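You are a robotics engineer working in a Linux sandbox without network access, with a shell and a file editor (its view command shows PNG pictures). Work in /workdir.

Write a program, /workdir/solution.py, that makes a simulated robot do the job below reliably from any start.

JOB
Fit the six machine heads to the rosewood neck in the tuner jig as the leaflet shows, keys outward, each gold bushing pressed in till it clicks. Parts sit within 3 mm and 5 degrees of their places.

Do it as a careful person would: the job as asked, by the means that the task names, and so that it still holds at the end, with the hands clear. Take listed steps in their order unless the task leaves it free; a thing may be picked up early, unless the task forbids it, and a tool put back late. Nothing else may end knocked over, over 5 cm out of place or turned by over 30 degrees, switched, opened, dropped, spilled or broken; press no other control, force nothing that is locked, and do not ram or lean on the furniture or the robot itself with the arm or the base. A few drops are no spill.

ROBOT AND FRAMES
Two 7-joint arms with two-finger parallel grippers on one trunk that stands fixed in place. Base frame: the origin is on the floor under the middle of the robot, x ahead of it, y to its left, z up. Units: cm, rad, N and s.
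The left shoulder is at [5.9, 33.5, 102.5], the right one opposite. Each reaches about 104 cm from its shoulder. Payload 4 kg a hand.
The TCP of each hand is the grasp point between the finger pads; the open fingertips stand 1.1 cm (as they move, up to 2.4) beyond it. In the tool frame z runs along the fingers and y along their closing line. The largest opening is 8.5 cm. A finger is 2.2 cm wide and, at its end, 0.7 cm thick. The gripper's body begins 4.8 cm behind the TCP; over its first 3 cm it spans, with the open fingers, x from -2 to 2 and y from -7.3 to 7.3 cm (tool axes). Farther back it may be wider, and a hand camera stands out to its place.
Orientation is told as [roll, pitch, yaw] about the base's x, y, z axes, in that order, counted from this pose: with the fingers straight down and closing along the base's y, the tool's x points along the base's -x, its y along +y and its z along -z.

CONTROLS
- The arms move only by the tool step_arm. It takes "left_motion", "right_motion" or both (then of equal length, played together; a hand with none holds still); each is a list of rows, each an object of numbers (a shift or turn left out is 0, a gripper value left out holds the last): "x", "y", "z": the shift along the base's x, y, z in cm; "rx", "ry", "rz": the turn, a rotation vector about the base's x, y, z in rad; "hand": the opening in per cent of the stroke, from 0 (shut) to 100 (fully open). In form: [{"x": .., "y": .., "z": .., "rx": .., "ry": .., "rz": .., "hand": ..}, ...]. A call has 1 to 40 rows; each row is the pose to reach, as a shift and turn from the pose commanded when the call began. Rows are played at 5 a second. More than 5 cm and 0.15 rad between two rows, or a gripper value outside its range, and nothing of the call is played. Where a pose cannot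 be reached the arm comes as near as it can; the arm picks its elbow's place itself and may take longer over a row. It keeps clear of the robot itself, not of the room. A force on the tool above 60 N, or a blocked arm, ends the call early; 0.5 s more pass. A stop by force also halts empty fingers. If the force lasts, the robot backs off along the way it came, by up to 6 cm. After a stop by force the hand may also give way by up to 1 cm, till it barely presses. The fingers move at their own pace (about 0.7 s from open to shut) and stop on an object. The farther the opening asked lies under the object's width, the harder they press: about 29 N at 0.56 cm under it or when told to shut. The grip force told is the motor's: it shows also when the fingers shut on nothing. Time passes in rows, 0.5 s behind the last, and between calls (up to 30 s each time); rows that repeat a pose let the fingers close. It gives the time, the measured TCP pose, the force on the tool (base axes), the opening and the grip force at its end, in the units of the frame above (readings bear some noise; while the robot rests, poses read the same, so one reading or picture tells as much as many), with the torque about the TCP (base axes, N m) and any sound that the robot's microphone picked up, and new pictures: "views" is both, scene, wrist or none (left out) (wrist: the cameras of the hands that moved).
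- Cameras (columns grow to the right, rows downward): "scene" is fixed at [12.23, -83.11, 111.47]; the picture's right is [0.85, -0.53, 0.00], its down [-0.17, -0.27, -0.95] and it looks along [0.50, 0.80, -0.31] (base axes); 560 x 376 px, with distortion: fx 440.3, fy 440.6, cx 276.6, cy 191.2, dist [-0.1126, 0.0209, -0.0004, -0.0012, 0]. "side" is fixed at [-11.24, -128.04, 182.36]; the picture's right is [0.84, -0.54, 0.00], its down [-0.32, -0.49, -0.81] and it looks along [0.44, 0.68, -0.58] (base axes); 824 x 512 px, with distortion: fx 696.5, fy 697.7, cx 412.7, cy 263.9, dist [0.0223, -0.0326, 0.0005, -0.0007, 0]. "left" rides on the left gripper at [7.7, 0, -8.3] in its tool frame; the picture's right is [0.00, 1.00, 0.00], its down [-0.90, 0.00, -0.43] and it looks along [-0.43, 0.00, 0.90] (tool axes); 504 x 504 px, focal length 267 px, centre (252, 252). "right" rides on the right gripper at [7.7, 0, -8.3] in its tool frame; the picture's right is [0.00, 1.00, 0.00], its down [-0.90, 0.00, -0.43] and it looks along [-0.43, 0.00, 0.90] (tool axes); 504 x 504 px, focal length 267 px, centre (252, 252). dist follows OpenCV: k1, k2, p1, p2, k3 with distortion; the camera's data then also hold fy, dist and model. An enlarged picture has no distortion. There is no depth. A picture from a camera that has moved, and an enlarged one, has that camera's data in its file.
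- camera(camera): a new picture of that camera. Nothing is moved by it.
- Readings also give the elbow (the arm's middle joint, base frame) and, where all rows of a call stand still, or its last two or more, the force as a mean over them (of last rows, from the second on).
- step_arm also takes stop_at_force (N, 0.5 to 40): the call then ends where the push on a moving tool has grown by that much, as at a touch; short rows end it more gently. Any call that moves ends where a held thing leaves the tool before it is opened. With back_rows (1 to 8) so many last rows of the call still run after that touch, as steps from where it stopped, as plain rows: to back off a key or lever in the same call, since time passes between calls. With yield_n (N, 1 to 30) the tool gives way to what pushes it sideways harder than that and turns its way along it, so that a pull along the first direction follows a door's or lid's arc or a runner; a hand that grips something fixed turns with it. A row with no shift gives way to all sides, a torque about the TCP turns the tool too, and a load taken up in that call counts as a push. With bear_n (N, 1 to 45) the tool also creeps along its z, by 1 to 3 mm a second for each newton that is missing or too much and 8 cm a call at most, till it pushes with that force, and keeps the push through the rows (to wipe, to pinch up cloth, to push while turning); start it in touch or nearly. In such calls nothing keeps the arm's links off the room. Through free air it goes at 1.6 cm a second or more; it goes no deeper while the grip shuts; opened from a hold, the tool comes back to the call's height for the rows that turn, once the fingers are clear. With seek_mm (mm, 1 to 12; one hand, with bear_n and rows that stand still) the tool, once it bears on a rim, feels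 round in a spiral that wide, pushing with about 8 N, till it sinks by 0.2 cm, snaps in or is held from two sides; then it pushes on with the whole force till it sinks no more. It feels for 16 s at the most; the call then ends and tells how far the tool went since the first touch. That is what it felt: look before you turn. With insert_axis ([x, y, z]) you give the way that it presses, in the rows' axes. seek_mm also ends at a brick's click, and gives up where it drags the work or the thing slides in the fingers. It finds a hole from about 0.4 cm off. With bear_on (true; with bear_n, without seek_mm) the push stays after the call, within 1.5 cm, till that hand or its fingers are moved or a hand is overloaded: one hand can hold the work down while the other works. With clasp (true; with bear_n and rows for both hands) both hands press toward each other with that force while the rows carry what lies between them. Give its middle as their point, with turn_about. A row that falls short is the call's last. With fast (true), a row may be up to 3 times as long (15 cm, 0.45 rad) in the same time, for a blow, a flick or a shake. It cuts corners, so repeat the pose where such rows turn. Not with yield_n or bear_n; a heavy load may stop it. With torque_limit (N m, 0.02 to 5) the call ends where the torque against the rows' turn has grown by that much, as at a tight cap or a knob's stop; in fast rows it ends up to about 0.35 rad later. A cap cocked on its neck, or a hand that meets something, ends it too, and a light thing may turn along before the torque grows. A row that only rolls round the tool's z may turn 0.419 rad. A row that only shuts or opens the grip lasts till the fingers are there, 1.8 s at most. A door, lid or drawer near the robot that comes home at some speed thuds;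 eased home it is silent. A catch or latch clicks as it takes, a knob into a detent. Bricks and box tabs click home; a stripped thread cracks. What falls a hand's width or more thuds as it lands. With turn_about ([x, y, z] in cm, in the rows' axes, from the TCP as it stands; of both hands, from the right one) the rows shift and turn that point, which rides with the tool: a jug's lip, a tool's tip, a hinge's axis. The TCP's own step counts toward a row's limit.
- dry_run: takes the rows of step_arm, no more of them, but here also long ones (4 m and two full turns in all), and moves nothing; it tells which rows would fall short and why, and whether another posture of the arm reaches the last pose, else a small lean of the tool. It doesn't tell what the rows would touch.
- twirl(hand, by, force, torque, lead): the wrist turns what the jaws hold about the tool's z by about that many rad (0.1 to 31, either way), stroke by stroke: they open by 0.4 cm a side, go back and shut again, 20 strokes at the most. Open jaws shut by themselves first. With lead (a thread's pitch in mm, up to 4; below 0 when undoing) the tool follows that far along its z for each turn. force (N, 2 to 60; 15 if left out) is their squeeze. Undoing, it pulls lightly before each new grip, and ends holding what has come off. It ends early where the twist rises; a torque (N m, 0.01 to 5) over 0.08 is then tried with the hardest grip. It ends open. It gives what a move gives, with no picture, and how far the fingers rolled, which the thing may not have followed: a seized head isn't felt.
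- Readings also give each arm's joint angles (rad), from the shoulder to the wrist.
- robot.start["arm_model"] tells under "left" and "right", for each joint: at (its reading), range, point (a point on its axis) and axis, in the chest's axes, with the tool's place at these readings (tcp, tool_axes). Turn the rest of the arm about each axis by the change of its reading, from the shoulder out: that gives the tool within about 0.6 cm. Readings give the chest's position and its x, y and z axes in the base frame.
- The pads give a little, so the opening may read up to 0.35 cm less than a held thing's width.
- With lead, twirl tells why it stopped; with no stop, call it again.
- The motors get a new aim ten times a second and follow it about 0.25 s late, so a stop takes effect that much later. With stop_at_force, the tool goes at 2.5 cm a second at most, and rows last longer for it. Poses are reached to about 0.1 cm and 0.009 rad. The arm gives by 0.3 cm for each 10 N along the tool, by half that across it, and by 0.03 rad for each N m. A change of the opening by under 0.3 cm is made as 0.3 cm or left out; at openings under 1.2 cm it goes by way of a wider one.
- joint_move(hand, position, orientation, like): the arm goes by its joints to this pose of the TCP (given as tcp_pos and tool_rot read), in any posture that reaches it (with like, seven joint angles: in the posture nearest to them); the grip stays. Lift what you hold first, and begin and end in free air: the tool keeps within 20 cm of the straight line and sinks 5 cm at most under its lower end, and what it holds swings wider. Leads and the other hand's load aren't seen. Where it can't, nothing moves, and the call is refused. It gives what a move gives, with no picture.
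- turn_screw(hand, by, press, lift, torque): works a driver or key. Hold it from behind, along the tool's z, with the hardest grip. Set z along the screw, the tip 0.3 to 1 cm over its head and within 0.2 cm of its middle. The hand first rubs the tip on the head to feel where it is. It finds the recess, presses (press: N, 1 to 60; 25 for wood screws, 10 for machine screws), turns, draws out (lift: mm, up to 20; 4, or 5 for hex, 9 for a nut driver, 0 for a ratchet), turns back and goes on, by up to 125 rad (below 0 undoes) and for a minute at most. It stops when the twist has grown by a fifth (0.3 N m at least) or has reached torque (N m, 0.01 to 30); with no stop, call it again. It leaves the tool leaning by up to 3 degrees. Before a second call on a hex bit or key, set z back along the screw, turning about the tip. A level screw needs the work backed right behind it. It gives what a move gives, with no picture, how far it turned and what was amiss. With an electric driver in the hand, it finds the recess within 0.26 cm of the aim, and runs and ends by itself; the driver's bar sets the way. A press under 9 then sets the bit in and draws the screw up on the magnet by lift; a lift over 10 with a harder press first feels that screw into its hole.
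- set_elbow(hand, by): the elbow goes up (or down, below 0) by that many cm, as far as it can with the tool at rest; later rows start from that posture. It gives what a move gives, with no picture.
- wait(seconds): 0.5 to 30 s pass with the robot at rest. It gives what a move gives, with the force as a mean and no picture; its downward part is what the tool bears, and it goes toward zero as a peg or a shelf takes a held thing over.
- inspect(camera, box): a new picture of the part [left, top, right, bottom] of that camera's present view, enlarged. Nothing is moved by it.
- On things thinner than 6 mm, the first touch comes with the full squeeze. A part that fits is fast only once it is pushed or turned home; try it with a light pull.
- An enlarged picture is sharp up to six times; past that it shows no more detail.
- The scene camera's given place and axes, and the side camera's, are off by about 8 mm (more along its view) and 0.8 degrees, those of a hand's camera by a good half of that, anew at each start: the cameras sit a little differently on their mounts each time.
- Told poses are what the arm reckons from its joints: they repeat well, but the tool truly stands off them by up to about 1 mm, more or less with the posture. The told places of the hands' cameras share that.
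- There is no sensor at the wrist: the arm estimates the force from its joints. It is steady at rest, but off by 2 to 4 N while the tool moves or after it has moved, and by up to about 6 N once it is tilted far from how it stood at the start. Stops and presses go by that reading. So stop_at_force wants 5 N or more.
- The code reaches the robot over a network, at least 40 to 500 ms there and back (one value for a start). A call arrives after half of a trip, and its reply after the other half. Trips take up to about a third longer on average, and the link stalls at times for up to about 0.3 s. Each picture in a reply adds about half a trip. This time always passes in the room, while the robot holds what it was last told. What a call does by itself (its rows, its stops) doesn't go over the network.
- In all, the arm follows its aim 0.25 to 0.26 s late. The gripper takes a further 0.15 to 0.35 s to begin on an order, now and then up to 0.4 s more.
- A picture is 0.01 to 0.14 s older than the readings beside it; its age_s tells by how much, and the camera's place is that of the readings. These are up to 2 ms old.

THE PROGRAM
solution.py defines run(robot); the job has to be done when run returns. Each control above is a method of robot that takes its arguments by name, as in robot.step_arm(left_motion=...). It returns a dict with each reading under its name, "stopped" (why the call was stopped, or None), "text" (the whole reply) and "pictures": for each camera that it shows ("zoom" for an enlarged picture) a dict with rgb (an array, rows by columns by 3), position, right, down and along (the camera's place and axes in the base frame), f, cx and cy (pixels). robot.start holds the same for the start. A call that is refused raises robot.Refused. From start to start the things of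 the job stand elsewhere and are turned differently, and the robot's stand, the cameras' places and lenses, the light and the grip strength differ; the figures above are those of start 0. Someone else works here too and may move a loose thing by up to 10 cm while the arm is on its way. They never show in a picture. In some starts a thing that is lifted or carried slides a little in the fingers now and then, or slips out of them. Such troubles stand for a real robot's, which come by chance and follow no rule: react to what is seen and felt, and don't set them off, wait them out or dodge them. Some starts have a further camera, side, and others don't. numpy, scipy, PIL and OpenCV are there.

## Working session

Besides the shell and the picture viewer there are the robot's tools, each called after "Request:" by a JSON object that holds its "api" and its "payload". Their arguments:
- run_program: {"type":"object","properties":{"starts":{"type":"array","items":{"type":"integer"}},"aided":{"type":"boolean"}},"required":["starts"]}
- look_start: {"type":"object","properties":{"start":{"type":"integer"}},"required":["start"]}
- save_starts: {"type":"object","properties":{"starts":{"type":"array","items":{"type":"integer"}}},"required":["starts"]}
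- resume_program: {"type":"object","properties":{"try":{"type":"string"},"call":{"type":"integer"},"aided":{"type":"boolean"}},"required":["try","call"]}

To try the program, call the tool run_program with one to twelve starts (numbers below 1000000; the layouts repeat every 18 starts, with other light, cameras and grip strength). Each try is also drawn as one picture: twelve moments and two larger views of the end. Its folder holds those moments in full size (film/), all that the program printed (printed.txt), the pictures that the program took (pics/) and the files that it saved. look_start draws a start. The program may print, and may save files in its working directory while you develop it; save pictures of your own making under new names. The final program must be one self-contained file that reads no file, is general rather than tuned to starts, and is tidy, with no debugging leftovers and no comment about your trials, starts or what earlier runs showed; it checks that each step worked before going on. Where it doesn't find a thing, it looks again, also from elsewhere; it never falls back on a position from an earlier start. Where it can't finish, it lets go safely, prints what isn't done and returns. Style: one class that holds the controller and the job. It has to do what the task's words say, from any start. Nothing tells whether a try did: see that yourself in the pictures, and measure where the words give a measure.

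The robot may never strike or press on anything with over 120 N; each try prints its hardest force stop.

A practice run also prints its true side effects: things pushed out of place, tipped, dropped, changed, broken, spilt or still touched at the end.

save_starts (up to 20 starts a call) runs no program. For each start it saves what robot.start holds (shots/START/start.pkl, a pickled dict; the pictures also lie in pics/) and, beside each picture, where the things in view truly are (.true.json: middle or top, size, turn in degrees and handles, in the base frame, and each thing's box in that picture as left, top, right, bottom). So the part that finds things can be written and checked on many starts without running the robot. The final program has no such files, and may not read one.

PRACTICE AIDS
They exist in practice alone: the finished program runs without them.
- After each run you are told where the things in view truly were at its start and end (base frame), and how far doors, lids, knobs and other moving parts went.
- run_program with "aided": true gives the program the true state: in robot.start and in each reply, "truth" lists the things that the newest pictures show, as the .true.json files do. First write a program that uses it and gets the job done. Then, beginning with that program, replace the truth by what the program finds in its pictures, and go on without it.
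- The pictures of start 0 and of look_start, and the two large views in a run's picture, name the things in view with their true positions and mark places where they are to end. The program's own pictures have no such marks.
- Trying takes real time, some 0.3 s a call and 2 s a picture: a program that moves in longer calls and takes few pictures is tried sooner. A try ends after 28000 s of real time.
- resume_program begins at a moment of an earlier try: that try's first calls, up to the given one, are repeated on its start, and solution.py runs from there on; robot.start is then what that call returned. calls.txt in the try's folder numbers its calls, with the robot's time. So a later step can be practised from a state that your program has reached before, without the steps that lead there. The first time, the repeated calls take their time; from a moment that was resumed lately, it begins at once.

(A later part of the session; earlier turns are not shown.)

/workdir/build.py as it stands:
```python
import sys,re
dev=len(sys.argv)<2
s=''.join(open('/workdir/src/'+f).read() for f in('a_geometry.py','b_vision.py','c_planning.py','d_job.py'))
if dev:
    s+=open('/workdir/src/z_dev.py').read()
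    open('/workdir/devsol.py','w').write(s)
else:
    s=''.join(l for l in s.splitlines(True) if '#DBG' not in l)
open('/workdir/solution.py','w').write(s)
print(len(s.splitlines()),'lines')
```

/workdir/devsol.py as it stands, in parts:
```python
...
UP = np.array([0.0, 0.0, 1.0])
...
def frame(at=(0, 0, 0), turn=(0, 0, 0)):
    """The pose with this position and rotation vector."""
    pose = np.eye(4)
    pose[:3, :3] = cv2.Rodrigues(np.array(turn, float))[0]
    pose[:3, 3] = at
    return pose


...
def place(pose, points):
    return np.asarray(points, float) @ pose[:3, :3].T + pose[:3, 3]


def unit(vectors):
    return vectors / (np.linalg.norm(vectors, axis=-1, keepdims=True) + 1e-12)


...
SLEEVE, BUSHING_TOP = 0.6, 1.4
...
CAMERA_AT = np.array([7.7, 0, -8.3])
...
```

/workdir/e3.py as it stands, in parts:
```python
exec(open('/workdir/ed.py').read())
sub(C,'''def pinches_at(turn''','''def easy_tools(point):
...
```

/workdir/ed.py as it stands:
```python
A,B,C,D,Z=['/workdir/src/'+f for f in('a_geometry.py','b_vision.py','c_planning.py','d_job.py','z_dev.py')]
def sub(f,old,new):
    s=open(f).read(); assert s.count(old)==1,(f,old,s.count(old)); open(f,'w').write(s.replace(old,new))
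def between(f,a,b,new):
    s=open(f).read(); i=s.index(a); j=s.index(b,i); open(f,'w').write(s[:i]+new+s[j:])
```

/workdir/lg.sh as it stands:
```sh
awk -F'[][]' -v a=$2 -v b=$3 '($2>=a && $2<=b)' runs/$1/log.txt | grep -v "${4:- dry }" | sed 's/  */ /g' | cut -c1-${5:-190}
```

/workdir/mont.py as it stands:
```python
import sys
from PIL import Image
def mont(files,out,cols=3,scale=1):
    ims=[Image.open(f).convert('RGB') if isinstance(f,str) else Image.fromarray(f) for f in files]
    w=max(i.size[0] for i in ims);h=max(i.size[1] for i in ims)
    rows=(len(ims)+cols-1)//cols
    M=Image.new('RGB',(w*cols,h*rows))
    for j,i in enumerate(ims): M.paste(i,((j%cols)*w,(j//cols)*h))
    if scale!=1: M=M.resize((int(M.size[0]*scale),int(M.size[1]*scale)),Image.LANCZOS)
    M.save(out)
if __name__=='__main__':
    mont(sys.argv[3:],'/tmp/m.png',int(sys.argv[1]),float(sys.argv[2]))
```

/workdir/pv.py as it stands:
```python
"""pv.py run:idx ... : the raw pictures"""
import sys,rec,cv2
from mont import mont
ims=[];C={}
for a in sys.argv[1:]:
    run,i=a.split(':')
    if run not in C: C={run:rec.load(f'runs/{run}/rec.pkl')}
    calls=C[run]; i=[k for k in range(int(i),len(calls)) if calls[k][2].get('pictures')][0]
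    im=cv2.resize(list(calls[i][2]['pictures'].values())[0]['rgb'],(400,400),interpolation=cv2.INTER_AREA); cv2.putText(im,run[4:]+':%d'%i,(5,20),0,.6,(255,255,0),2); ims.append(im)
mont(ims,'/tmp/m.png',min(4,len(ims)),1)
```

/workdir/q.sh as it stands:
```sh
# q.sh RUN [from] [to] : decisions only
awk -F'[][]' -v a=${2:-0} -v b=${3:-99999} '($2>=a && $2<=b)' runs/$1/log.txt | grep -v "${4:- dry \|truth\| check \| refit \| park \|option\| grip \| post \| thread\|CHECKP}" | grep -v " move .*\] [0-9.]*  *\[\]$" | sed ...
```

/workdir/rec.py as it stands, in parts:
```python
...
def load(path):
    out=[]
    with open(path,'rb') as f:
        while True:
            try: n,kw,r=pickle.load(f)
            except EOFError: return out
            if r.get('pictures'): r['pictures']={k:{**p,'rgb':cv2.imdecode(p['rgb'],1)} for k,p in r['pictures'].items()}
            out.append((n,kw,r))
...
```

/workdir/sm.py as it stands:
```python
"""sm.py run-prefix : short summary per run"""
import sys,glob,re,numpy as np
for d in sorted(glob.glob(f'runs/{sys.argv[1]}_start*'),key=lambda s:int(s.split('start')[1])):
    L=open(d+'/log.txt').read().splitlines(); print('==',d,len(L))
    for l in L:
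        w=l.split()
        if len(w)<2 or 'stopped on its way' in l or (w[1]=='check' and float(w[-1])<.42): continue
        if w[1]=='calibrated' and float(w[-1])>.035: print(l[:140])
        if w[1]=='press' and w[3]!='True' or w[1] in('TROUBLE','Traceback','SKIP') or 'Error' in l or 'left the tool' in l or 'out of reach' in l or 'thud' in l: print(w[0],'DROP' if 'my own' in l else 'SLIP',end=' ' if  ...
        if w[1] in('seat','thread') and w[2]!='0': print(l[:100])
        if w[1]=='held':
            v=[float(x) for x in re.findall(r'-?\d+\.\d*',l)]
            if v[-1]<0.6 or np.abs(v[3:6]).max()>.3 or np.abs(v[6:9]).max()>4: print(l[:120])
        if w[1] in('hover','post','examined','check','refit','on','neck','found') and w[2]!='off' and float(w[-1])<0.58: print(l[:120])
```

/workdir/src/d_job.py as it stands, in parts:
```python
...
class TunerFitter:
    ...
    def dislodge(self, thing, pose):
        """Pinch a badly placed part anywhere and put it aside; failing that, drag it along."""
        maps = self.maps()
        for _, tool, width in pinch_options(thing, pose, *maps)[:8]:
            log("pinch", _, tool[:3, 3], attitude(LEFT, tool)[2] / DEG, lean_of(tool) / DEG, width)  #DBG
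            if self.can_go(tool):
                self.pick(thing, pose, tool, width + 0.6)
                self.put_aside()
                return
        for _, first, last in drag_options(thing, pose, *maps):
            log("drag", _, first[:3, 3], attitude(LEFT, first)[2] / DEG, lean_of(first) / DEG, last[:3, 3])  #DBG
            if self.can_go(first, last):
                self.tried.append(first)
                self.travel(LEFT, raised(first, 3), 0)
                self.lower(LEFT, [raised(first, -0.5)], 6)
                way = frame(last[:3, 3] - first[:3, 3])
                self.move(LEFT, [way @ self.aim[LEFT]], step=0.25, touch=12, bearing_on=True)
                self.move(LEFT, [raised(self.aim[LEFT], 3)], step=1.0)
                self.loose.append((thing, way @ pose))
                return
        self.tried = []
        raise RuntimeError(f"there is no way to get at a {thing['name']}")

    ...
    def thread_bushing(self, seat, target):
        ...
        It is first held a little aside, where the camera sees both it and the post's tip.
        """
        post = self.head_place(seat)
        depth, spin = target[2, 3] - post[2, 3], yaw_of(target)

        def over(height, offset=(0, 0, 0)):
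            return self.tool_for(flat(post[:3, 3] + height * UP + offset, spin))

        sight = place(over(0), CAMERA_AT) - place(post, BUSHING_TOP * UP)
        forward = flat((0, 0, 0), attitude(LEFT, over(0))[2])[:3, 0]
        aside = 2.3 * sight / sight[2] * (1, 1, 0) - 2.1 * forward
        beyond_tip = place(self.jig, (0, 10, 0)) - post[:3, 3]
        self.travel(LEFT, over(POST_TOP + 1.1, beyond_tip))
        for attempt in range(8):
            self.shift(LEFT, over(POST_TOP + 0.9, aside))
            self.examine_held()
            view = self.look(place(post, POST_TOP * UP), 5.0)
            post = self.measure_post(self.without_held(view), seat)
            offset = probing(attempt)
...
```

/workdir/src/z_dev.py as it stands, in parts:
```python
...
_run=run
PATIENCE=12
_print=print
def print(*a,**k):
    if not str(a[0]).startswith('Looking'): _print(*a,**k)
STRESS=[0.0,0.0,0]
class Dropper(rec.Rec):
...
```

```bash
cd /workdir; bash q.sh 019_start17 | head -120
```

```text
[6] examined bushing [68.26 -6.06 76.25] 91.37 -2.15 0.69
[6] drag 2.13 [67.54 -6.39 79.59] -73.65 40.43 [65.2 -5.04 79.59]
[17] examined bushing [75.59 -5.1 74.75] 93.89 5.69 0.25
[17] TROUBLE a bushing was not found where it was thought to be 
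[40] bushings [(array([67.2, -6.7, 76.2]), 0.25), (array([74.4, -3.2, 79. ]), 0.21), (array([73.4, -3.2, 78.7]), 0.12)] board [68.5 15.55 74.86] neck [72.93 -8.23 76.69]
[46] examined bushing [67.83 -5.9 76.28] 89.65 3.62 0.72
[46] drag 0.79 [67.22 -6.3 79.64] -73.65 40.43 [64.88 -4.95 79.64]
[57] examined bushing [73.92 -3.47 78.15] 0.00 -0.00 0.83
[60] hover [-0.02 -0.03 0. ] 0.86
[65] held [-0.88 0.01 2.23] [-0.03 -0.01 0.03] [ 0.01 0.14 -0.01] 0.87
[76] move left [69.92 -7.85 76.54] [ 0.69 -0.41 5.05] [ 0.09 -0.27 0.14] [-0.8, 0.3, 2.0] 0.60 stopped in row 19 (left hand): the force on the tool changed by as much as 
[76] press 28 True 0.05 0.60
[84] examined bushing [0. 0. 0.] 0.00 0.00 0.00
[84] TROUBLE a bushing was not found where it was thought to be 
[107] bushings [(array([66.7, -6.5, 76.2]), 0.27), (array([67.7, -6.8, 76.2]), 0.11)] board [68.5 15.52 74.87] neck [72.96 -8.27 76.68]
[113] examined bushing [67.3 -5.72 76.18] 90.51 -0.68 0.75
[113] pinch 6.00 [65.97 -6.69 78.91] 71.77 -10.63 1.42
[117] hover [0. 0.01 0. ] 0.77
[119] TROUBLE the fingers did not close on a bushing 
[142] bushings [(array([67.2, -6.2, 76.6]), 0.28), (array([ 92.2, -22. , 80.1]), 0.1)] board [68.5 15.51 74.87] neck [72.95 -8.24 76.67]
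[148] examined bushing [67.73 -5.62 76.16] 91.35 -5.45 0.76
[148] drag 0.89 [67.15 -6.26 79.59] -72.68 30.38 [64.45 -6.26 79.59]
[159] examined bushing [ 92.33 -21.88 80.9 ] 179.99 23.41 0.48
[159] TROUBLE a bushing was not found where it was thought to be 
[182] bushings [(array([66.7, -6.3, 75.5]), 0.27), (array([67.5, -5.5, 75.5]), 0.09)] board [68.52 15.53 74.86] neck [72.96 -8.26 76.67]
[188] examined bushing [66.99 -5.35 76.17] 89.17 8.16 0.73
[188] pinch 5.29 [66.08 -6.33 78.91] -139.12 10.15 1.48
[191] hover [-0.06 -0.01 0. ] 0.68
[193] TROUBLE the fingers did not close on a bushing 
[216] bushings [(array([66.2, -6.3, 76.6]), 0.3)] board [68.51 15.51 74.86] neck [72.96 -8.26 76.67]
[222] examined bushing [66.5 -5.39 76.16] 89.80 0.75 0.74
[222] pinch 2.79 [64.43 -6.55 78.49] 10.00 10.00 0.96
[225] hover [0. 0.03 0. ] 0.77
[237] examined bushing [66.03 14.22 75.72] 92.14 28.52 0.71
[240] hover [ 0. -0.06 0. ] 0.73
[245] held [-0.64 0. 1.99] [ 0. 0.13 -0.04] [-0.18 0.01 -0.06] 0.80
[274] bushings [(array([65.5, 13.8, 76.2]), 0.43), (array([65.7, 12.8, 76.2]), 0.16)] board [68.5 15.51 74.88] neck [72.95 -8.24 76.68]
[281] examined bushing [65.47 13.62 74.91] 0.01 -0.00 0.77
[285] hover [-0.04 0.03 0. ] 0.80
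[290] held [-0.33 0.02 2.45] [-0.02 -0.18 0.05] [-0.12 -0.01 0.03] 0.86
[301] move left [70.01 -3.95 76.5 ] [ 0.74 -0.43 5.04] [-0.22 -0.59 0.16] [-1.4, 1.7, 2.3] 0.64 stopped in row 24 (left hand): the force on the tool changed by as much as
[301] press 28 True 0.04 0.64
```

```bash
cd /workdir && bash lg.sh 019_start17 225 262 " dry \|truth" 150 | head -50
```

```text
[225] hover [0. 0.03 0. ] 0.77
[226] move left [64.45 -6.52 78.49] [-0.01 0.03 0. ] [-0.13 0.07 0.16] [-2.1, 0.1, 0.6] 1.53 []
[227] grip left 0 0.80 None [-2.5, 0.0, 1.2] []
[228] move left [63.71 14.24 81.01] [-0.01 0.03 -0.04] [-0.11 -0.14 0.36] [-1.2, 0.3, 0.6] 0.80 []
[229] move left [63.71 14.24 78.01] [ 0.03 -0.04 -0.01] [-0.11 -0.14 0.24] [-0.6, 0.2, -0.7] 0.80 []
[230] grip left 2.00 1.96 None [-1.4, -0.7, 0.4] []
[231] move left [63.71 14.24 81.01] [0.03 0.06 0.03] [-0.11 -0.14 -0.27] [-1.8, -0.1, -0.4] 1.96 []
[231] CHECKPOINT [0, 1, 2, 3, 4, 5] True [0, 1, 2, 3, 4]
[232] move left [65.81 12.61 85.53] [-0.05 -0.05 0.03] [-0.07 -0.12 0.11] [-2.1, -0.5, 0.5] 8.53 []
[234] move left [61.91 11.14 84.69] [-0. -0.03 0.01] [ 0.15 -0.02 -0.08] [-0.8, -0.8, -0.4] 8.53 []
[236] move left [64.17 7.89 83.66] [ 0.04 0.04 -0.05] [0.09 0.16 0.17] [-1.9, -1.4, 1.8] 8.53 []
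[237] examined bushing [66.03 14.22 75.72] 92.14 28.52 0.71
[237] option 0 7.38 [64.83 12.08 77.28] 66.47 62.15 -> [70.46 -2.58 81.05] 89.85 -30.01 [2.08] 0.13 1.20
[238] option 0 7.49 [64.96 12.42 77.68] -114.67 -39.65 -> [70.47 -2.2 80.67] -90.18 52.51 [2.42] 0.13 1.20
[238] option 0 7.72 [64.9 12.29 77.63] -114.31 -47.15 -> [70.46 -2.24 80.82] -90.17 45.01 [2.59] 0.13 1.20
[238] option 0 7.93 [65.02 12.56 77.72] -115.01 -32.15 -> [70.47 -2.16 80.52] -90.19 60.01 [2.4] 0.13 1.20
[238] option 0 8.12 [64.84 12.13 77.4 ] 66.06 54.65 -> [70.46 -2.47 81. ] 89.84 -37.51 [2.05] 0.13 1.20
[238] option 0 8.35 [65.08 12.68 77.77] -115.34 -24.65 -> [70.47 -2.12 80.38] -90.20 67.51 [2.4] 0.13 1.20
[238] option 0 9.19 [64.9 12.29 77.63] 65.69 47.15 -> [70.46 -2.24 80.82] 89.83 -45.01 [2.59] 0.13 1.20
[238] option 1 9.01 [64.64 11.7 77.34] 66.47 62.15 -> [66.37 15.01 77.68] 60.00 -30.00 [5.3] 0.00 0.00
[239] move left [64.83 12.08 82.42] [-0.06 -0.01 -0.02] [ 0.09 -0.04 0.15] [-1.0, -1.2, 0.8] 2.72 []
[240] hover [ 0. -0.06 0. ] 0.73
[241] move left [64.83 12.02 77.29] [ 0.05 0.02 -0.02] [0.05 0.03 0.25] [-1.4, -0.5, 1.7] 2.72 []
[242] grip left 0 1.48 None [-1.3, -0.6, 1.6] []
[243] move left [73. 3.41 82.93] [ 0.01 -0.04 0.06] [-0.01 0.06 -0.06] [-0.8, 0.1, 0.9] 1.48 []
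[244] move left [70.53 1.95 82.73] [ 0.01 -0.04 0.04] [ 0.1 0.06 -0.06] [-0.7, -0.1, 0.2] 1.48 []
[245] held [-0.64 0. 1.99] [ 0. 0.13 -0.04] [-0.18 0.01 -0.06] 0.80
[246] post [0. 0. 0.] 0.00
[246] TROUBLE a post is not where it was 
[247] move left [66.84 9.26 83.67] [-0.04 -0.07 -0.04] [ 0.13 0.24 -0.04] [-1.2, 0.0, 0.2] 1.48 []
[248] move left [65.49 11.96 80.28] [-0.01 -0.03 -0.09] [-0. 0.05 0.11] [-1.4, -0.6, 0.9] 1.48 []
[249] move left [65.49 11.96 77.28] [-0.04 0. 0.31] [0.11 0.1 0.14] [-3.9, -0.1, 6.2] 1.48 []
[250] grip left 2.68 2.67 None [-2.3, -0.9, 1.0] []
[251] move left [65.49 11.96 80.28] [-0.02 0. 0.03] [-0. 0.05 0.11] [-2.9, -1.2, 1.5] 2.72 []
[252] grip left 4.12 4.12 None [-3.0, -1.2, 1.5] []
[253] move left [59.52 14.11 98. ] [-0.07 -0. 0.02] [ 0. -0.06 0.02] [-2.4, -0.9, 0.8] 4.12 []
[254] park left [ 54.97 30.02 104.93] [0.091, 0.236, 0.021, 1.62, 0.023, 0.991, -0.077]
[255] move left [73.13 -5.24 85.46] [ 0.07 -0.04 0.05] [0.07 0.06 0.1 ] [-0.4, 0.6, -0.5] 8.53 []
[257] move left [69.01 -5.8 83.76] [-0.02 0. 0.07] [-0.21 -0.16 0.13] [-1.1, 1.2, 0.3] 8.53 []
[259] move left [70.33 -9.74 85.46] [0.02 0.04 0.03] [-0.49 -0.03 0.04] [-1.3, 0.1, -0.2] 8.53 []
[260] refit jig [-0.01 0.02 0.01] -0.12 0.79
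[260] check 0 [0.01 0.05 0.09] 0.75
[260] check 1 [0. 0.05 0.08] 0.75
[260] check 2 [-0. 0.07 0.06] 0.72
[260] check 3 [-0. 0.05 0.08] 0.76
[260] check 4 [-0.01 0.06 0.1 ] 0.71
[260] check 5 [ 0.12 0.02 -0.03] 0.38
[261] move left [ 71. -12.38 90.98] [ 0.02 -0.03 0.07] [ 0.13 -0.01 0.15] [-0.8, 0.3, 0.7] 8.53 []
```

```bash
cd /workdir && python3 - <<'EOF'
exec(open('/workdir/ed.py').read())
sub(D,'''        sight = place(over(0), CAMERA_AT) - place(post, BUSHING_TOP * UP)
''','''        sight = unit(place(over(0), CAMERA_AT) - place(post, BUSHING_TOP * UP))
''')
sub(D,"aside = 2.3 * sight / sight[2] * (1, 1, 0) - 2.1 * forward","aside = (2.3 * sight * (1, 1, 0) - 2.0 * forward) / max(sight[2], 0.35)")
sub(D,"self.loose.append((thing, way @ pose))","self.loose.append((thing, frame(way[:3, 3] / 2) @ pose))")
sub(Z,"STRESS=[0.0,0.0,0]","STRESS=[0.25,0.6,7]")
sub(Z,"PATIENCE=12","PATIENCE=16")
EOF
sed -i 's/ post \\| thread/\\] post \\| thread/' q.sh; python3 build.py
```

```text
1754 lines
```

Request:
{"api": "run_program", "payload": {"starts": [18,19,20,21], "aided": true}}

```text
start 18: the program ran to its end; ended at 1106 s after 652 calls; force stops 0; side effects: none; picture: runs/020_start18/film.png
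truly, at the start (base frame, cm): tuner jig middle [73.0, -21.5, 76.0], turned -90.0 degrees; rosewood neck middle [57.3, -22.7, 75.3], turned -86.0 degrees; machine head middle [57.5, 26.6, 76.9], turned -86.0 degrees; machine head middle [53.4, 21.3, 76.9], turned 107.0 degrees; machine head middle [79.7, 15.4, 76.9], turned -38.0 degrees; machine head middle [58.5, 16.3, 76.9], turned 66.0 degrees; machine head middle [70.3, 21.8, 76.9], turned -75.0 degrees; machine head middle [70.3, 11.5, 76.9], turned -146.0 degrees; gold bushing middle [70.6, 16.9, 75.6], turned -67.0 degrees; gold bushing middle [60.7, 7.5, 74.7], turned -134.0 degrees; gold bushing middle [75.1, 11.2, 75.6], turned -66.0 degrees; gold bushing middle [81.0, 26.5, 75.6], turned 180.0 degrees; gold bushing middle [81.0, 20.5, 75.6], turned 180.0 degrees; gold bushing middle [71.2, 28.3, 75.6], turned -130.0 degrees; tuner board middle [68.5, 20.5, 74.9], turned -90.0 degrees; grey t-shirt middle [66.5, 45.6, 78.1], its own corners (two of the hem, then the upper outer ends) [[52.9, 50.0, 74.2], [66.5, 47.4, 74.1], [57.9, 37.9, 74.3], [59.5, 53.4, 74.1]], the middle of its top edge [80.4, 44.7, 74.9], 13% lying open
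truly, at the end (base frame, cm): tuner jig middle [73.0, -21.5, 76.0], turned -90.0 degrees; rosewood neck middle [73.0, -22.4, 78.0], turned -90.0 degrees; machine head middle [69.1, 0.7, 77.4], turned 90.0 degrees; machine head middle [69.0, -3.2, 77.4], turned 90.0 degrees; machine head middle [77.0, -7.3, 77.4], turned -91.0 degrees; machine head middle [69.1, -7.2, 77.4], turned 90.0 degrees; machine head middle [77.0, -3.3, 77.4], turned -91.0 degrees; machine head middle [77.0, 0.8, 77.4], turned -90.0 degrees; gold bushing middle [75.5, 0.7, 78.2], turned -95.0 degrees; gold bushing middle [70.5, 0.7, 78.2], turned -144.0 degrees; gold bushing middle [70.5, -7.3, 78.2], turned -76.0 degrees; gold bushing middle [75.5, -7.3, 78.2], turned 166.0 degrees; gold bushing middle [75.5, -3.3, 78.2], turned 167.0 degrees; gold bushing middle [70.5, -3.3, 78.2], turned -156.0 degrees; grey t-shirt middle [66.5, 45.6, 78.1], its own corners (two of the hem, then the upper outer ends) [[52.9, 50.0, 74.2], [66.5, 47.4, 74.1], [57.9, 37.9, 74.3], [59.5, 53.4, 74.1]], the middle of its top edge [80.4, 44.7, 74.9], 13% lying open; tuner board middle [68.5, 20.5, 74.9], turned -90.0 degrees
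Done. Machine heads in their pockets: 6 of 6. Neck laid over the posts: yes. Bushings pressed in: 6 of 6. Hands clear: yes.

start 19: the program ran to its end; ended at 1759 s after 895 calls; force stops 0; side effects: none; picture: runs/020_start19/film.png
truly, at the start (base frame, cm): tuner jig middle [73.0, -21.5, 76.0], turned -90.0 degrees; rosewood neck middle [57.2, -22.3, 75.3], turned -92.0 degrees; machine head middle [51.5, 28.3, 76.5], turned 99.0 degrees; machine head middle [57.5, 20.6, 76.9], turned -86.0 degrees; machine head middle [52.8, 12.0, 76.9], turned 134.0 degrees; machine head middle [62.9, 15.6, 76.9], turned -84.0 degrees; machine head middle [58.8, 27.3, 76.9], turned 51.0 degrees; machine head middle [61.5, 8.0, 76.1], turned 135.0 degrees; gold bushing middle [71.7, 23.0, 75.6], turned -171.0 degrees; gold bushing middle [73.1, 26.2, 75.6], turned 100.0 degrees; gold bushing middle [72.7, 15.3, 75.6], turned -20.0 degrees; gold bushing middle [81.0, 29.4, 75.6], turned 91.0 degrees; gold bushing middle [81.0, 20.5, 75.6], turned 180.0 degrees; gold bushing middle [82.8, 11.6, 75.6], turned 36.0 degrees; tuner board middle [68.5, 20.5, 74.9], turned -90.0 degrees; grey t-shirt middle [66.5, 45.6, 78.1], its own corners (two of the hem, then the upper outer ends) [[52.9, 50.0, 74.2], [66.5, 47.4, 74.1], [57.9, 37.9, 74.3], [59.5, 53.5, 74.1]], the middle of its top edge [80.4, 44.7, 74.9], 13% lying open
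truly, at the end (base frame, cm): tuner jig middle [73.0, -21.5, 76.0], turned -90.0 degrees; rosewood neck middle [73.0, -22.3, 78.0], turned -90.0 degrees; machine head middle [69.1, -3.3, 77.4], turned 91.0 degrees; machine head middle [77.1, 0.8, 77.4], turned -90.0 degrees; machine head middle [69.1, 0.8, 77.4], turned 90.0 degrees; machine head middle [77.0, -3.2, 77.4], turned -90.0 degrees; machine head middle [77.0, -7.2, 77.4], turned -89.0 degrees; machine head middle [69.1, -7.2, 77.4], turned 90.0 degrees; gold bushing middle [70.5, 0.8, 78.2], turned 173.0 degrees; gold bushing middle [70.5, -3.2, 78.2], turned 68.0 degrees; gold bushing middle [75.5, -3.2, 78.2], turned -30.0 degrees; gold bushing middle [75.5, 0.8, 78.2], turned 24.0 degrees; gold bushing middle [75.5, -7.2, 78.2], turned 169.0 degrees; gold bushing middle [70.5, -7.2, 78.2], turned 23.0 degrees; grey t-shirt middle [66.4, 45.4, 77.7], its own corners (two of the hem, then the upper outer ends) [[52.9, 50.0, 74.2], [66.5, 47.4, 74.1], [57.8, 37.9, 74.2], [59.5, 53.5, 74.1]], the middle of its top edge [80.5, 44.7, 74.9], 13% lying open; tuner board middle [68.5, 20.5, 74.9], turned -90.0 degrees
Done. Machine heads in their pockets: 6 of 6. Neck laid over the posts: yes. Bushings pressed in: 6 of 6. Hands clear: yes.

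start 20: the program ran to its end; ended at 1411 s after 727 calls; force stops 0; side effects: none; picture: runs/020_start20/film.png
truly, at the start (base frame, cm): tuner jig middle [73.0, -16.5, 76.0], turned -90.0 degrees; rosewood neck middle [57.3, -15.8, 75.3], turned -91.0 degrees; machine head middle [57.5, 31.6, 76.9], turned -86.0 degrees; machine head middle [57.5, 25.6, 76.9], turned -86.0 degrees; machine head middle [55.6, 19.8, 76.9], turned -121.0 degrees; machine head middle [68.8, 30.6, 76.9], turned 73.0 degrees; machine head middle [68.8, 24.8, 76.9], turned 133.0 degrees; machine head middle [69.3, 19.5, 76.9], turned 87.0 degrees; gold bushing middle [76.0, 31.5, 75.6], turned 180.0 degrees; gold bushing middle [62.5, 26.3, 75.6], turned -124.0 degrees; gold bushing middle [58.9, 14.4, 74.7], turned 81.0 degrees; gold bushing middle [82.8, 29.4, 75.6], turned 97.0 degrees; gold bushing middle [81.0, 25.5, 75.6], turned 180.0 degrees; gold bushing middle [81.0, 19.5, 75.6], turned 180.0 degrees; tuner board middle [68.5, 25.5, 74.9], turned -90.0 degrees; grey t-shirt middle [66.5, 50.6, 78.1], its own corners (two of the hem, then the upper outer ends) [[52.9, 55.0, 74.2], [66.5, 52.4, 74.1], [57.9, 42.9, 74.3], [59.5, 58.4, 74.1]], the middle of its top edge [80.5, 49.7, 74.9], 13% lying open
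truly, at the end (base frame, cm): tuner jig middle [73.0, -16.5, 76.0], turned -90.0 degrees; rosewood neck middle [73.0, -17.4, 78.0], turned -90.0 degrees; machine head middle [69.0, 5.7, 77.4], turned 90.0 degrees; machine head middle [77.0, -2.3, 77.4], turned -90.0 degrees; machine head middle [69.0, 1.7, 77.4], turned 90.0 degrees; machine head middle [69.0, -2.3, 77.4], turned 90.0 degrees; machine head middle [76.9, 5.7, 77.4], turned -90.0 degrees; machine head middle [77.0, 1.7, 77.4], turned -90.0 degrees; gold bushing middle [70.4, -2.3, 78.2], turned -167.0 degrees; gold bushing middle [70.4, 1.7, 78.2], turned -142.0 degrees; gold bushing middle [70.4, 5.7, 78.2], turned 158.0 degrees; gold bushing middle [75.4, 1.7, 78.2], turned 88.0 degrees; gold bushing middle [75.4, -2.3, 78.2], turned 170.0 degrees; gold bushing middle [75.4, 5.7, 78.2], turned 138.0 degrees; tuner board middle [68.5, 25.5, 74.9], turned -90.0 degrees; grey t-shirt middle [66.5, 50.6, 78.1], its own corners (two of the hem, then the upper outer ends) [[52.9, 55.0, 74.2], [66.5, 52.4, 74.1], [57.9, 42.9, 74.3], [59.5, 58.4, 74.1]], the middle of its top edge [80.5, 49.7, 74.9], 13% lying open
Done. Machine heads in their pockets: 6 of 6. Neck laid over the posts: yes. Bushings pressed in: 6 of 6. Hands clear: yes.

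start 21: the program ran to its end; ended at 1548 s after 853 calls; force stops 0; side effects: none; picture: runs/020_start21/film.png
truly, at the start (base frame, cm): tuner jig middle [73.0, -26.5, 76.0], turned -90.0 degrees; rosewood neck middle [56.0, -26.1, 75.3], turned -91.0 degrees; machine head middle [61.9, 24.5, 76.9], turned -25.0 degrees; machine head middle [57.5, 15.6, 76.9], turned -86.0 degrees; machine head middle [57.5, 9.5, 76.9], turned -90.0 degrees; machine head middle [73.8, 8.7, 76.9], turned -170.0 degrees; machine head middle [66.0, 15.3, 76.9], turned -96.0 degrees; machine head middle [64.1, 8.2, 76.9], turned -69.0 degrees; gold bushing middle [77.8, 8.1, 75.6], turned -73.0 degrees; gold bushing middle [76.6, 19.2, 75.6], turned -93.0 degrees; gold bushing middle [69.8, 10.3, 75.6], turned -44.0 degrees; gold bushing middle [82.5, 14.6, 75.6], turned -77.0 degrees; gold bushing middle [71.6, 23.1, 75.6], turned 31.0 degrees; gold bushing middle [81.8, 3.0, 74.7], turned -42.0 degrees; grey t-shirt middle [66.5, 40.6, 78.1], its own corners (two of the hem, then the upper outer ends) [[52.9, 45.0, 74.2], [66.5, 42.4, 74.1], [57.9, 32.9, 74.3], [59.5, 48.4, 74.1]], the middle of its top edge [80.4, 39.7, 74.9], 13% lying open; tuner board middle [68.5, 15.5, 74.9], turned -90.0 degrees
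truly, at the end (base frame, cm): tuner jig middle [73.0, -26.5, 76.0], turned -90.0 degrees; rosewood neck middle [73.0, -27.4, 78.0], turned -90.0 degrees; machine head middle [69.1, -4.3, 77.4], turned 90.0 degrees; machine head middle [77.0, -12.3, 77.4], turned -89.0 degrees; machine head middle [77.0, -4.3, 77.4], turned -89.0 degrees; machine head middle [69.1, -12.3, 77.4], turned 90.0 degrees; machine head middle [77.0, -8.3, 77.4], turned -90.0 degrees; machine head middle [69.1, -8.3, 77.4], turned 89.0 degrees; gold bushing middle [75.6, -4.3, 78.2], turned -89.0 degrees; gold bushing middle [75.5, -12.3, 78.2], turned -50.0 degrees; gold bushing middle [70.5, -12.3, 78.2], turned -97.0 degrees; gold bushing middle [75.5, -8.3, 78.2], turned -91.0 degrees; gold bushing middle [70.5, -8.3, 78.2], turned -10.0 degrees; gold bushing middle [70.6, -4.3, 78.2], turned -126.0 degrees; grey t-shirt middle [66.4, 40.5, 77.7], its own corners (two of the hem, then the upper outer ends) [[52.9, 45.0, 74.2], [66.5, 42.4, 74.1], [57.8, 32.9, 74.2], [59.5, 48.4, 74.1]], the middle of its top edge [80.5, 39.7, 74.9], 13% lying open; tuner board middle [68.5, 15.5, 74.9], turned -90.0 degrees
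Done. Machine heads in their pockets: 6 of 6. Neck laid over the posts: yes. Bushings pressed in: 6 of 6. Hands clear: yes.
```

```bash
cd /workdir; python3 sm.py 020 | cut -c1-150; cat > sh3.py <<'EOF'
import sys,pickle
for run in sys.argv[1:]:
    f=open(f'runs/{run}/rec.pkl','rb'); i=-1; last=None; lasti=None
    while True:
        try: n,kw,r=pickle.load(f)
        except EOFError: break
        i+=1
        for t in r.get('truth') or []:
            if 'shirt' in t['name']:
                c=t.get('centre') or t.get('middle')
                if c!=last: print(run,'seen unchanged at',lasti,'now',i,c)
                last=c; lasti=i
EOF
python3 sh3.py 020_start19 020_start21
```

```text
== runs/020_start18 1141
[49] DROP [100] DROP [175] DROP [210] DROP [242] hover [-0.28 -0.14 -0.  ] 0.56
[248] held [-0.37 -0.    2.28] [-0.   -0.01  0.07] [ 0.27 -0.02 -7.3 ] 0.67
[251] held [-0.29 -0.    2.23] [-0.01  0.09 -0.03] [ 0.25  0.01 -2.  ] 0.57
[266] DROP [303] DROP [414] DROP [414] TROUBLE the neck could not be lifted  
== runs/020_start19 1597
[22] calibrated [ 0.23 -0.45  0.5 ] [ 0.19 -0.35 -0.04] [72.97 -3.27 75.29] 0.23 0.04
[50] DROP [105] DROP [142] SLIP
[185] seat 1 [-0.02  0.01  0.07]
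[220] DROP [319] held [0.14 0.01 1.35] [ 0.    0.01 -0.02] [-0.16 -0.02  0.7 ] 0.57
[335] SLIP
[335] TROUBLE the neck could not be lifted  
[391] DROP [391] TROUBLE the neck has left the fingers  
[419] DROP [455] DROP [530] held [-0.42  0.    1.96] [ 0.    0.02 -0.04] [ 0.24 -0.02 -6.35] 0.58
[534] held [-0.47  0.    1.99] [ 0.01 -0.07  0.  ] [ 0.03 -0.   -2.08] 0.57
[536] seat 1 [ 0.05 -0.03  0.48]
[538] held [-0.49  0.    2.01] [ 0.01 -0.03 -0.01] [ 0.03 -0.   -1.23] 0.55
[540] seat 2 [ 0.09 -0.05  0.47]
[544] seat 3 [ 0.12 -0.08  0.44]
[546] held [-0.52  0.01  2.06] [ 0.01 -0.03 -0.01] [ 0.07  0.01 -0.25] 0.55
[548] seat 4 [ 0.02 -0.03  0.38]
[552] seat 5 [ 0.11 -0.08  0.43]
[556] seat 6 [ 0.06 -0.02  0.39]
[560] seat 7 [-0.05 -0.    0.36]
[560] TROUBLE a machine head does not go into its pocket  
[601] DROP [679] hover [-0.01 -0.05  0.  ] 0.57
[709] SLIP
== runs/020_start20 1390
[50] DROP [85] SLIP
[120] DROP [198] DROP [253] DROP [384] DROP [473] DROP [508] SLIP
[614] DROP [650] SLIP
== runs/020_start21 1282
[50] DROP [59] check 2 [-0.06 -0.17  0.16] [-2.1  -1.07  0.56] 0.43
[102] held [0.25 0.   1.82] [-0.01 -0.03  0.13] [-1.21 -5.43  0.02] 0.71
[146] seat 1 [0.02 0.01 0.54]
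[150] seat 2 [ 0.07 -0.02  0.6 ]
[154] seat 3 [-0.01 -0.06  0.5 ]
[158] seat 4 [0.08 0.06 0.47]
[162] seat 5 [-0.03  0.    0.53]
[166] seat 6 [-0.01 -0.01  0.18]
[240] DROP [275] DROP [328] held [0.22 0.   1.9 ] [-0.02 -0.06  0.04] [-1.51 -4.38  0.02] 0.72
[344] held [-0.62 -0.    1.47] [ 0.   -0.01 -0.01] [-0.19  0.02  6.2 ] 0.73
[379] DROP [379] TROUBLE the neck could not be lifted  
[435] DROP [435] TROUBLE the neck has left the fingers  
[455] found neck [61.79 -7.34 73.92] [ 0.    0.   -4.98] 0.72 0.55
[475] found neck [61.66 -7.5  73.92] [ 0.01 -0.   -6.72] 0.70 0.41
[488] DROP [488] TROUBLE the neck could not be lifted  
[508] found neck [61.67 -7.34 73.92] [ 0.    0.01 -3.97] 0.74 0.50
[528] found neck [61.61 -7.44 73.92] [-0.    0.   -4.88] 0.72 0.55
[544] DROP [544] TROUBLE the neck has left the fingers  
[694] press 28 False 0.07 0.95 
020_start19 seen unchanged at None now 0 [66.5, 45.6, 78.1]
020_start19 seen unchanged at 823 now 824 [66.5, 45.3, 77.4]
020_start19 seen unchanged at 825 now 826 [66.4, 45.4, 77.7]
020_start21 seen unchanged at None now 0 [66.5, 40.6, 78.1]
020_start21 seen unchanged at 340 now 341 [66.4, 40.5, 77.4]
020_start21 seen unchanged at 342 now 343 [66.4, 40.5, 77.7]
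```

```bash
cd /workdir && bash lg.sh 020_start19 815 830 " dry \|truth" 170 | head -40; echo; bash lg.sh 020_start21 332 346 " dry \|truth" 170 | head -40
```

```text
[816] move left [66.12 21.43 83.74] [-0.03 0.02 -0.02] [-0.01 0.31 0.02] [0.2, 2.0, 2.9] 8.52 []
[818] move left [68.92 18.29 84.8 ] [ 0.01 -0.07 -0.07] [-0.2 -0. 0.15] [-0.6, 0.6, 1.2] 8.52 []
[819] examined bushing [69.69 23.98 76.12] 179.98 -161.84 0.82
[819] option 2 7.28 [69.1 25.6 76.9] -70.00 67.50 -> [65.41 17.43 77.74] -100.00 -7.50 [2.67] 105.00 0.91
[820] option 2 7.66 [69.18 25.38 77.11] -70.00 60.00 -> [65.36 17.17 77.57] -100.00 -15.00 [2.57] 105.00 0.91
[821] move left [69.09 25.23 84.89] [-0.05 -0.05 -0.02] [ 0.03 0.2 -0.1 ] [-2.3, 0.3, 0.6] 2.72 []
[822] move left [69.1 25.6 82.29] [-0.06 -0.08 -0.03] [-0.08 -0.1 0.04] [-2.5, 0.8, 0.2] 2.72 []
[823] hover [ 0.02 -0.07 0. ] 0.73
[824] move left [69.13 25.52 76.9 ] [-0.07 -0.07 -0. ] [ 0.42 0.05 -0.02] [-1.8, -0.2, 3.2] 2.72 []
[825] grip left 0 1.48 None [-2.0, -0.4, 3.8] []
[826] move left [65.4 17.37 80.7 ] [-0.02 -0.1 0.01] [-0.13 0.02 -0.11] [1.0, 0.9, 1.6] 1.48 []
[827] held [-0.86 0. 2.34] [-0.02 -0.07 -0.13] [-0.03 0. 0. ] 0.61
[828] move left [65.41 17.44 77.83] [0.03 0.01 0.03] [-0.24 -0.07 -0.07] [0.2, -2.2, 2.2] 1.48 []
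[829] grip left 2.68 2.68 None [-0.3, 0.4, 1.4] []
[830] move left [65.41 17.44 80.83] [ 0.09 0.05 -0.01] [ 0. -0. 0.35] [0.3, -0.4, -0.2] 2.68 []
[830] CHECKPOINT [0, 1, 2, 3, 4, 5] True [0, 1, 2, 3]

[332] move left [64.42 21.41 83.64] [-0. -0.02 0.03] [ 0.12 0.06 -0.17] [1.8, 0.1, 0.9] 8.51 []
[334] move left [60.74 20.06 84.49] [-0.01 -0.01 0.01] [ 0.04 -0.04 -0.11] [-0.1, 0.6, 2.3] 8.51 []
[336] move left [63.03 16.59 85.51] [ 0. -0.06 -0.08] [ 0.03 -0.15 -0.03] [1.2, 1.2, 1.5] 8.51 []
[337] examined machine head [62.93 14.58 75.82] 90.12 163.60 0.68
[337] option 1 5.86 [63.9 18.47 76.99] -105.76 67.62 -> [63.2 15.09 78.84] -90.00 -22.50 [1.4] 0.00 0.00
[338] option 1 6.16 [63.98 18.82 77.24] -105.59 60.12 -> [63.2 14.84 79.19] -90.00 -30.00 [2.07] 0.00 0.00
[338] option 1 6.57 [63.96 18.79 77.54] -105.43 52.62 -> [63.2 14.54 79.16] -90.00 -37.50 [2.68] 0.00 0.00
[338] option 1 7.33 [63.91 18.62 77.75] 74.86 -37.62 -> [61.67 13.86 78.98] 50.00 52.50 [2.57] 0.00 0.24
[338] option 1 7.36 [63.94 18.74 77.68] 74.72 -45.12 -> [61.72 13.92 79.1 ] 50.00 45.00 [2.75] 0.00 0.24
[338] option 1 7.43 [63.86 18.45 77.74] 75.00 -30.12 -> [61.68 13.88 78.8 ] 50.00 60.00 [2.1] 0.00 0.24
[338] option 1 7.45 [63.94 18.74 77.68] -105.28 45.12 -> [63.2 14.4 79.1] -90.00 -45.00 [2.75] 0.00 0.00
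[338] option 1 7.71 [63.83 18.3 77.71] 75.13 -22.62 -> [61.69 13.9 78.65] 50.00 67.50 [1.45] 0.00 0.24
[338] option 1 8.86 [64.39 18.81 77.43] -96.91 60.12 -> [63.61 14.66 79.29] -75.00 -30.00 [3.71] 0.00 0.00
[338] option 1 9.69 [64.38 18.59 77.61] -98.02 52.62 -> [62.96 13.95 79.07] -95.00 -37.50 [4.33] 0.00 0.06
[338] option 1 10.09 [64.38 18.28 77.93] 78.11 -22.62 -> [61.98 13.39 78.77] 65.00 67.50 [2.99] 0.00 0.24
[338] option 1 10.11 [64.39 18.52 77.74] 80.94 -45.12 -> [62.07 13.57 79. ] 65.00 45.00 [4.21] 0.00 0.24
[338] option 1 10.20 [64.4 18.43 77.87] 79.96 -37.62 -> [62.01 13.45 78.92] 65.00 52.50 [4.42] 0.00 0.24
[338] option 1 10.23 [64.38 18.28 77.93] 79.02 -30.12 -> [61.98 13.39 78.77] 65.00 60.00 [4.03] 0.00 0.24
[338] option 1 10.37 [64.39 18.52 77.74] -99.06 45.12 -> [62.95 13.82 79. ] -95.00 -45.00 [4.21] 0.00 0.06
[338] option 1 10.93 [63.53 18.87 77.48] -114.29 60.13 -> [62.77 14.58 79.13] -105.00 -30.00 [4.88] 0.00 0.00
[338] option 1 11.90 [63.49 18.98 77.7 ] -112.87 52.63 -> [62.71 14.36 79.22] -105.00 -37.50 [5.81] 0.00 0.00
[338] option 1 12.20 [63.27 18.44 77.97] 70.96 -30.13 -> [61.86 13.93 78.64] 55.00 60.00 [5.01] 0.00 0.06
[338] option 1 12.20 [63.42 18.93 77.9 ] 69.74 -37.63 -> [61.9 13.99 79.16] 55.00 52.50 [5.26] 0.00 0.06
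[338] option 1 12.66 [63.3 18.59 77.99] 72.14 -22.63 -> [61.85 13.92 78.8 ] 55.00 67.50 [4.7] 0.00 0.06
[338] option 1 12.75 [63.43 18.91 77.84] -111.53 45.13 -> [62.67 14.22 79.14] -105.00 -45.00 [6.] 0.00 0.00
[338] option 1 12.91 [63.43 18.91 77.84] 68.47 -45.13 -> [61.94 14.04 79.14] 55.00 45.00 [6.] 0.00 0.06
[339] move left [63.9 18.47 82.4 ] [-0.04 -0. 0.06] [0.1 0.13 0. ] [1.3, 0.9, 1.8] 1.84 []
[340] hover [-0.1 0.02 -0. ] 0.83
[341] move left [63.87 18.47 76.98] [-0. 0.01 0.01] [ 0.38 0.08 -0.04] [2.4, 0.3, 2.6] 1.84 []
[342] grip left 0 0.59 None [2.1, -0.2, 3.1] []
[343] move left [63.17 15.05 81.84] [0.02 0.03 0.02] [-0.33 0.05 0.1 ] [1.0, -0.6, 0.7] 0.59 []
[344] held [-0.62 -0. 1.47] [ 0. -0.01 -0.01] [-0.19 0.02 6.2 ] 0.73
[345] move left [63.04 15.07 78.85] [ 0.03 -0.05 0.06] [-0.12 0.04 -0.11] [1.1, -0.6, 3.1] 0.59 []
[346] grip left 1.79 1.80 None [2.0, -1.1, 1.8] []
```

```bash
cd /workdir && bash lg.sh 020_start19 520 562 " dry \|option" 190 | head -70
```

```text
[520] truth [('machin', [65.4, 17.9, 75.9], 90, -154.0)]
[521] move left [64.71 12.8 83.58] [-0.04 -0.02 -0.03] [-0.17 0.1 -0.21] [2.1, 0.8, 3.0] 8.48 []
[522] truth [('machin', [65.4, 17.9, 75.9], 90, -154.0)]
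[522] examined machine head [67.44 19.41 75.76] 88.63 162.90 0.71
[524] move left [66.11 15.3 82.32] [0.02 0.02 0. ] [-0.05 -0.1 -0.11] [0.8, 1.8, 2.0] 1.76 []
[525] truth [('machin', [65.4, 17.9, 75.9], 90, -154.0)]
[525] hover [-0.04 -0.03 -0. ] 0.66
[526] move left [66.11 15.26 77.27] [ 0.02 0.02 -0.04] [-0.04 -0.08 -0.06] [1.0, 1.8, 3.3] 1.76 []
[527] grip left 0 0.60 None [1.1, 1.7, 3.4] []
[528] move left [70.43 -5.9 84.14] [ 0.05 -0.03 0.08] [-0.12 -0.04 -0.12] [-0.7, 0.1, 0.2] 0.60 []
[529] move left [70.43 -5.9 81.24] [-0. 0.01 -0.06] [-0.06 -0.04 -0.06] [-1.8, 0.1, 1.4] 0.60 []
[530] truth [('machin', [69.1, -7.2, 78.9], 2, 89.0)]
[530] held [-0.42 0. 1.96] [ 0. 0.02 -0.04] [ 0.24 -0.02 -6.35] 0.58
[531] refit jig [-0.01 -0. -0. ] -0.10 0.98
[532] move left [70.26 -5.92 79.57] [ 0.04 -0.01 0.52] [-0.23 0.1 -0.3 ] [-4.2, 2.1, 7.2] 0.60 []
[532] seat 0 [ 0.04 -0.01 0.42]
[533] move left [70.26 -5.92 81.27] [-0.01 0.03 0.01] [ 0.11 0.13 -0.13] [-1.7, -0.4, -0.9] 0.60 []
[534] truth [('machin', [69.0, -7.3, 78.9], 2, 95.0)]
[534] held [-0.47 0. 1.99] [ 0.01 -0.07 0. ] [ 0.03 -0. -2.08] 0.57
[535] refit jig [ 0.06 -0.05 0. ] 0.08 1.00
[536] move left [70.26 -5.92 79.57] [ 0.05 -0.03 0.58] [-0.06 -0.01 -0.1 ] [-1.9, 0.7, 2.0] 0.60 stopped in row 9 (left hand): the force on the tool changed by as much as was asked; the c []
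[536] seat 1 [ 0.05 -0.03 0.48]
[537] move left [70.26 -5.92 81.27] [0.05 0.01 0.02] [-0.06 -0.01 -0.22] [-1.5, 0.8, -1.3] 0.60 []
[538] truth [('machin', [69.2, -7.4, 78.9], 1, 97.0)]
[538] held [-0.49 0. 2.01] [ 0.01 -0.03 -0.01] [ 0.03 -0. -1.23] 0.55
[539] refit jig [-0.01 -0.02 0. ] 0.11 0.99
[540] move left [70.23 -6.01 79.58] [ 0.09 -0.05 0.57] [-0.58 -0.11 -0.26] [-1.5, 0.5, 6.8] 0.60 []
[540] seat 2 [ 0.09 -0.05 0.47]
[541] move left [70.22 -5.92 81.28] [ 0.03 -0.01 -0.05] [-0.15 0.06 -0.2 ] [-1.2, 0.7, -0.6] 0.60 []
[542] truth [('machin', [69.1, -7.4, 78.9], 1, 98.0)]
[542] held [-0.5 0.01 2.04] [ 0. -0.02 -0.02] [ 0.03 0. -0.14] 0.60
[543] refit jig [ 0.01 0.02 -0. ] 0.11 0.99
[544] move left [70.27 -5.81 79.6 ] [ 0.12 -0.08 0.54] [-0.35 -0.18 0.12] [-2.5, 2.5, 7.4] 0.60 []
[544] seat 3 [ 0.12 -0.08 0.44]
[545] move left [70.22 -5.88 81.3 ] [ 0.04 0.06 -0.02] [-0.03 -0.03 0.11] [-1.6, 0.9, -0.4] 0.60 []
[546] truth [('machin', [69.1, -7.4, 78.9], 1, 99.0)]
[546] held [-0.52 0.01 2.06] [ 0.01 -0.03 -0.01] [ 0.07 0.01 -0.25] 0.55
[547] refit jig [0.01 0.01 0. ] 0.14 0.99
[548] move left [70.13 -5.85 79.61] [ 0.02 -0.03 0.48] [-0.17 -0.06 -0.28] [-2.9, 2.3, 7.6] 0.60 []
[548] seat 4 [ 0.02 -0.03 0.38]
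[549] move left [70.22 -5.84 81.31] [-0.04 -0.02 -0.02] [-0. -0.03 -0.16] [0.1, 0.3, -0.5] 0.60 []
[550] truth [('machin', [69.1, -7.4, 79.0], 1, 98.0)]
[550] held [-0.53 0. 2.08] [ 0. -0.01 -0.01] [ 0.08 0.01 -0.29] 0.60
[551] refit jig [-0.03 0.02 -0. ] 0.14 0.95
[552] move left [70.25 -5.85 79.61] [ 0.11 -0.08 0.53] [-0.18 -0.23 0.04] [-3.0, 2.1, 5.9] 0.60 []
[552] seat 5 [ 0.11 -0.08 0.43]
[553] move left [70.18 -5.8 81.31] [ 0.04 -0.05 -0.01] [ 0.19 -0.01 0.07] [-2.0, 0.3, -1.2] 0.60 []
[554] truth [('machin', [69.1, -7.4, 79.0], 1, 98.0)]
[554] held [-0.55 0.01 2.09] [ 0.01 -0.03 0. ] [0.12 0.02 0.15] 0.64
[555] refit jig [ 0.01 -0.03 0. ] 0.18 0.98
[556] move left [70.17 -5.72 79.61] [ 0.06 -0.02 0.49] [-0.43 -0.38 0.09] [-2.4, 1.7, 7.1] 0.60 []
[556] seat 6 [ 0.06 -0.02 0.39]
[557] move left [70.19 -5.8 81.31] [ 0.02 -0.02 -0. ] [-0.13 -0.08 0.06] [-2.0, 0.0, -1.2] 0.60 []
[558] truth [('machin', [69.1, -7.3, 79.0], 1, 98.0)]
[558] held [-0.58 0.01 2.11] [ 0.01 -0.03 -0. ] [ 0.07 0.01 -0.73] 0.62
[559] refit jig [ 0.04 -0. 0. ] 0.13 0.97
[560] move left [70.16 -5.86 79.61] [-0.05 -0. 0.46] [-0.26 -0.22 -0.17] [-2.6, 1.8, 8.1] 0.60 []
[560] seat 7 [-0.05 -0. 0.36]
[560] TROUBLE a machine head does not go into its pocket 
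[561] move left [66.49 9.05 85.6 ] [-0.01 -0.04 0.02] [ 0.04 0.01 -0.11] [1.1, -1.1, 0.6] 0.60 []
[562] move left [64.54 16.95 82.22] [-0.01 -0.04 0.03] [-0.07 0.04 -0. ] [-0.3, 1.5, 1.6] 0.60 []
```

```bash
cd /workdir && bash lg.sh 020_start21 128 168 " dry \|option\| move \|refit" 150 | head -50; python3 pv.py 020_start19:530 020_start19:546 020_start21:140 020_start21:164
```

```text
[128] truth [('machin', [57.5, 9.5, 76.9], 0, -90.0)]
[130] truth [('machin', [57.5, 9.5, 76.9], 0, -90.0)]
[132] truth [('machin', [57.5, 9.5, 76.9], 0, -90.0)]
[132] examined machine head [55.9 9.53 75.1 ] 1.40 0.10 0.73
[135] truth [('machin', [57.5, 9.5, 76.9], 0, -90.0)]
[135] hover [ 0. -0.07 -0. ] 0.74
[137] grip left 0 0.56 None [-0.2, -0.6, 1.1] []
[140] truth [('machin', [76.9, -4.2, 78.8], 0, -90.0)]
[140] held [-0.22 0. 1.3 ] [-0.04 0.04 -0.01] [-0.04 -0.03 -1.77] 0.78
[142] seat 0 [ 0.06 -0.03 0.6 ]
[144] truth [('machin', [77.1, -4.3, 78.8], 0, -88.0)]
[144] held [-0.24 0.01 1.32] [-0.02 0.01 -0.02] [ 0.06 0.08 -0.61] 0.76
[146] seat 1 [0.02 0.01 0.54]
[148] truth [('machin', [77.0, -4.3, 78.8], 0, -88.0)]
[148] held [-0.24 0.01 1.34] [ 0. -0. -0.01] [-0.03 -0.02 0.07] 0.77
[150] seat 2 [ 0.07 -0.02 0.6 ]
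[152] truth [('machin', [77.0, -4.3, 78.8], 0, -88.0)]
[152] held [-0.26 0.01 1.34] [-0.01 0.01 -0.01] [-0.07 -0.07 0.11] 0.76
[154] seat 3 [-0.01 -0.06 0.5 ]
[156] truth [('machin', [77.0, -4.2, 78.8], 0, -88.0)]
[156] held [-0.26 0.01 1.34] [-0. -0. -0.] [-0.14 -0.14 0.23] 0.79
[158] seat 4 [0.08 0.06 0.47]
[160] truth [('machin', [77.0, -4.3, 78.9], 0, -88.0)]
[160] held [-0.27 0.01 1.35] [-0. 0. -0.01] [-0.03 -0.02 -0.4 ] 0.77
[162] seat 5 [-0.03 0. 0.53]
[164] truth [('machin', [77.0, -4.3, 78.8], 0, -88.0)]
[164] held [-0.27 0.01 1.36] [-0. 0. -0.01] [-0.08 -0.08 0.04] 0.80
[166] seat 6 [-0.01 -0.01 0.18]
[167] truth [('machin', [77.0, -4.2, 77.4], 0, -88.0)]
[167] held [-0.25 0.01 1.37] [ 0.02 -0.02 -0.01] [-0.09 -0.08 0.48] 0.79
[167] seated [-0. 0.04 0.17] [-0.2 -0.13 0.75]
[168] grip left 1.76 1.80 None [-0.5, 0.2, 2.5] []
```

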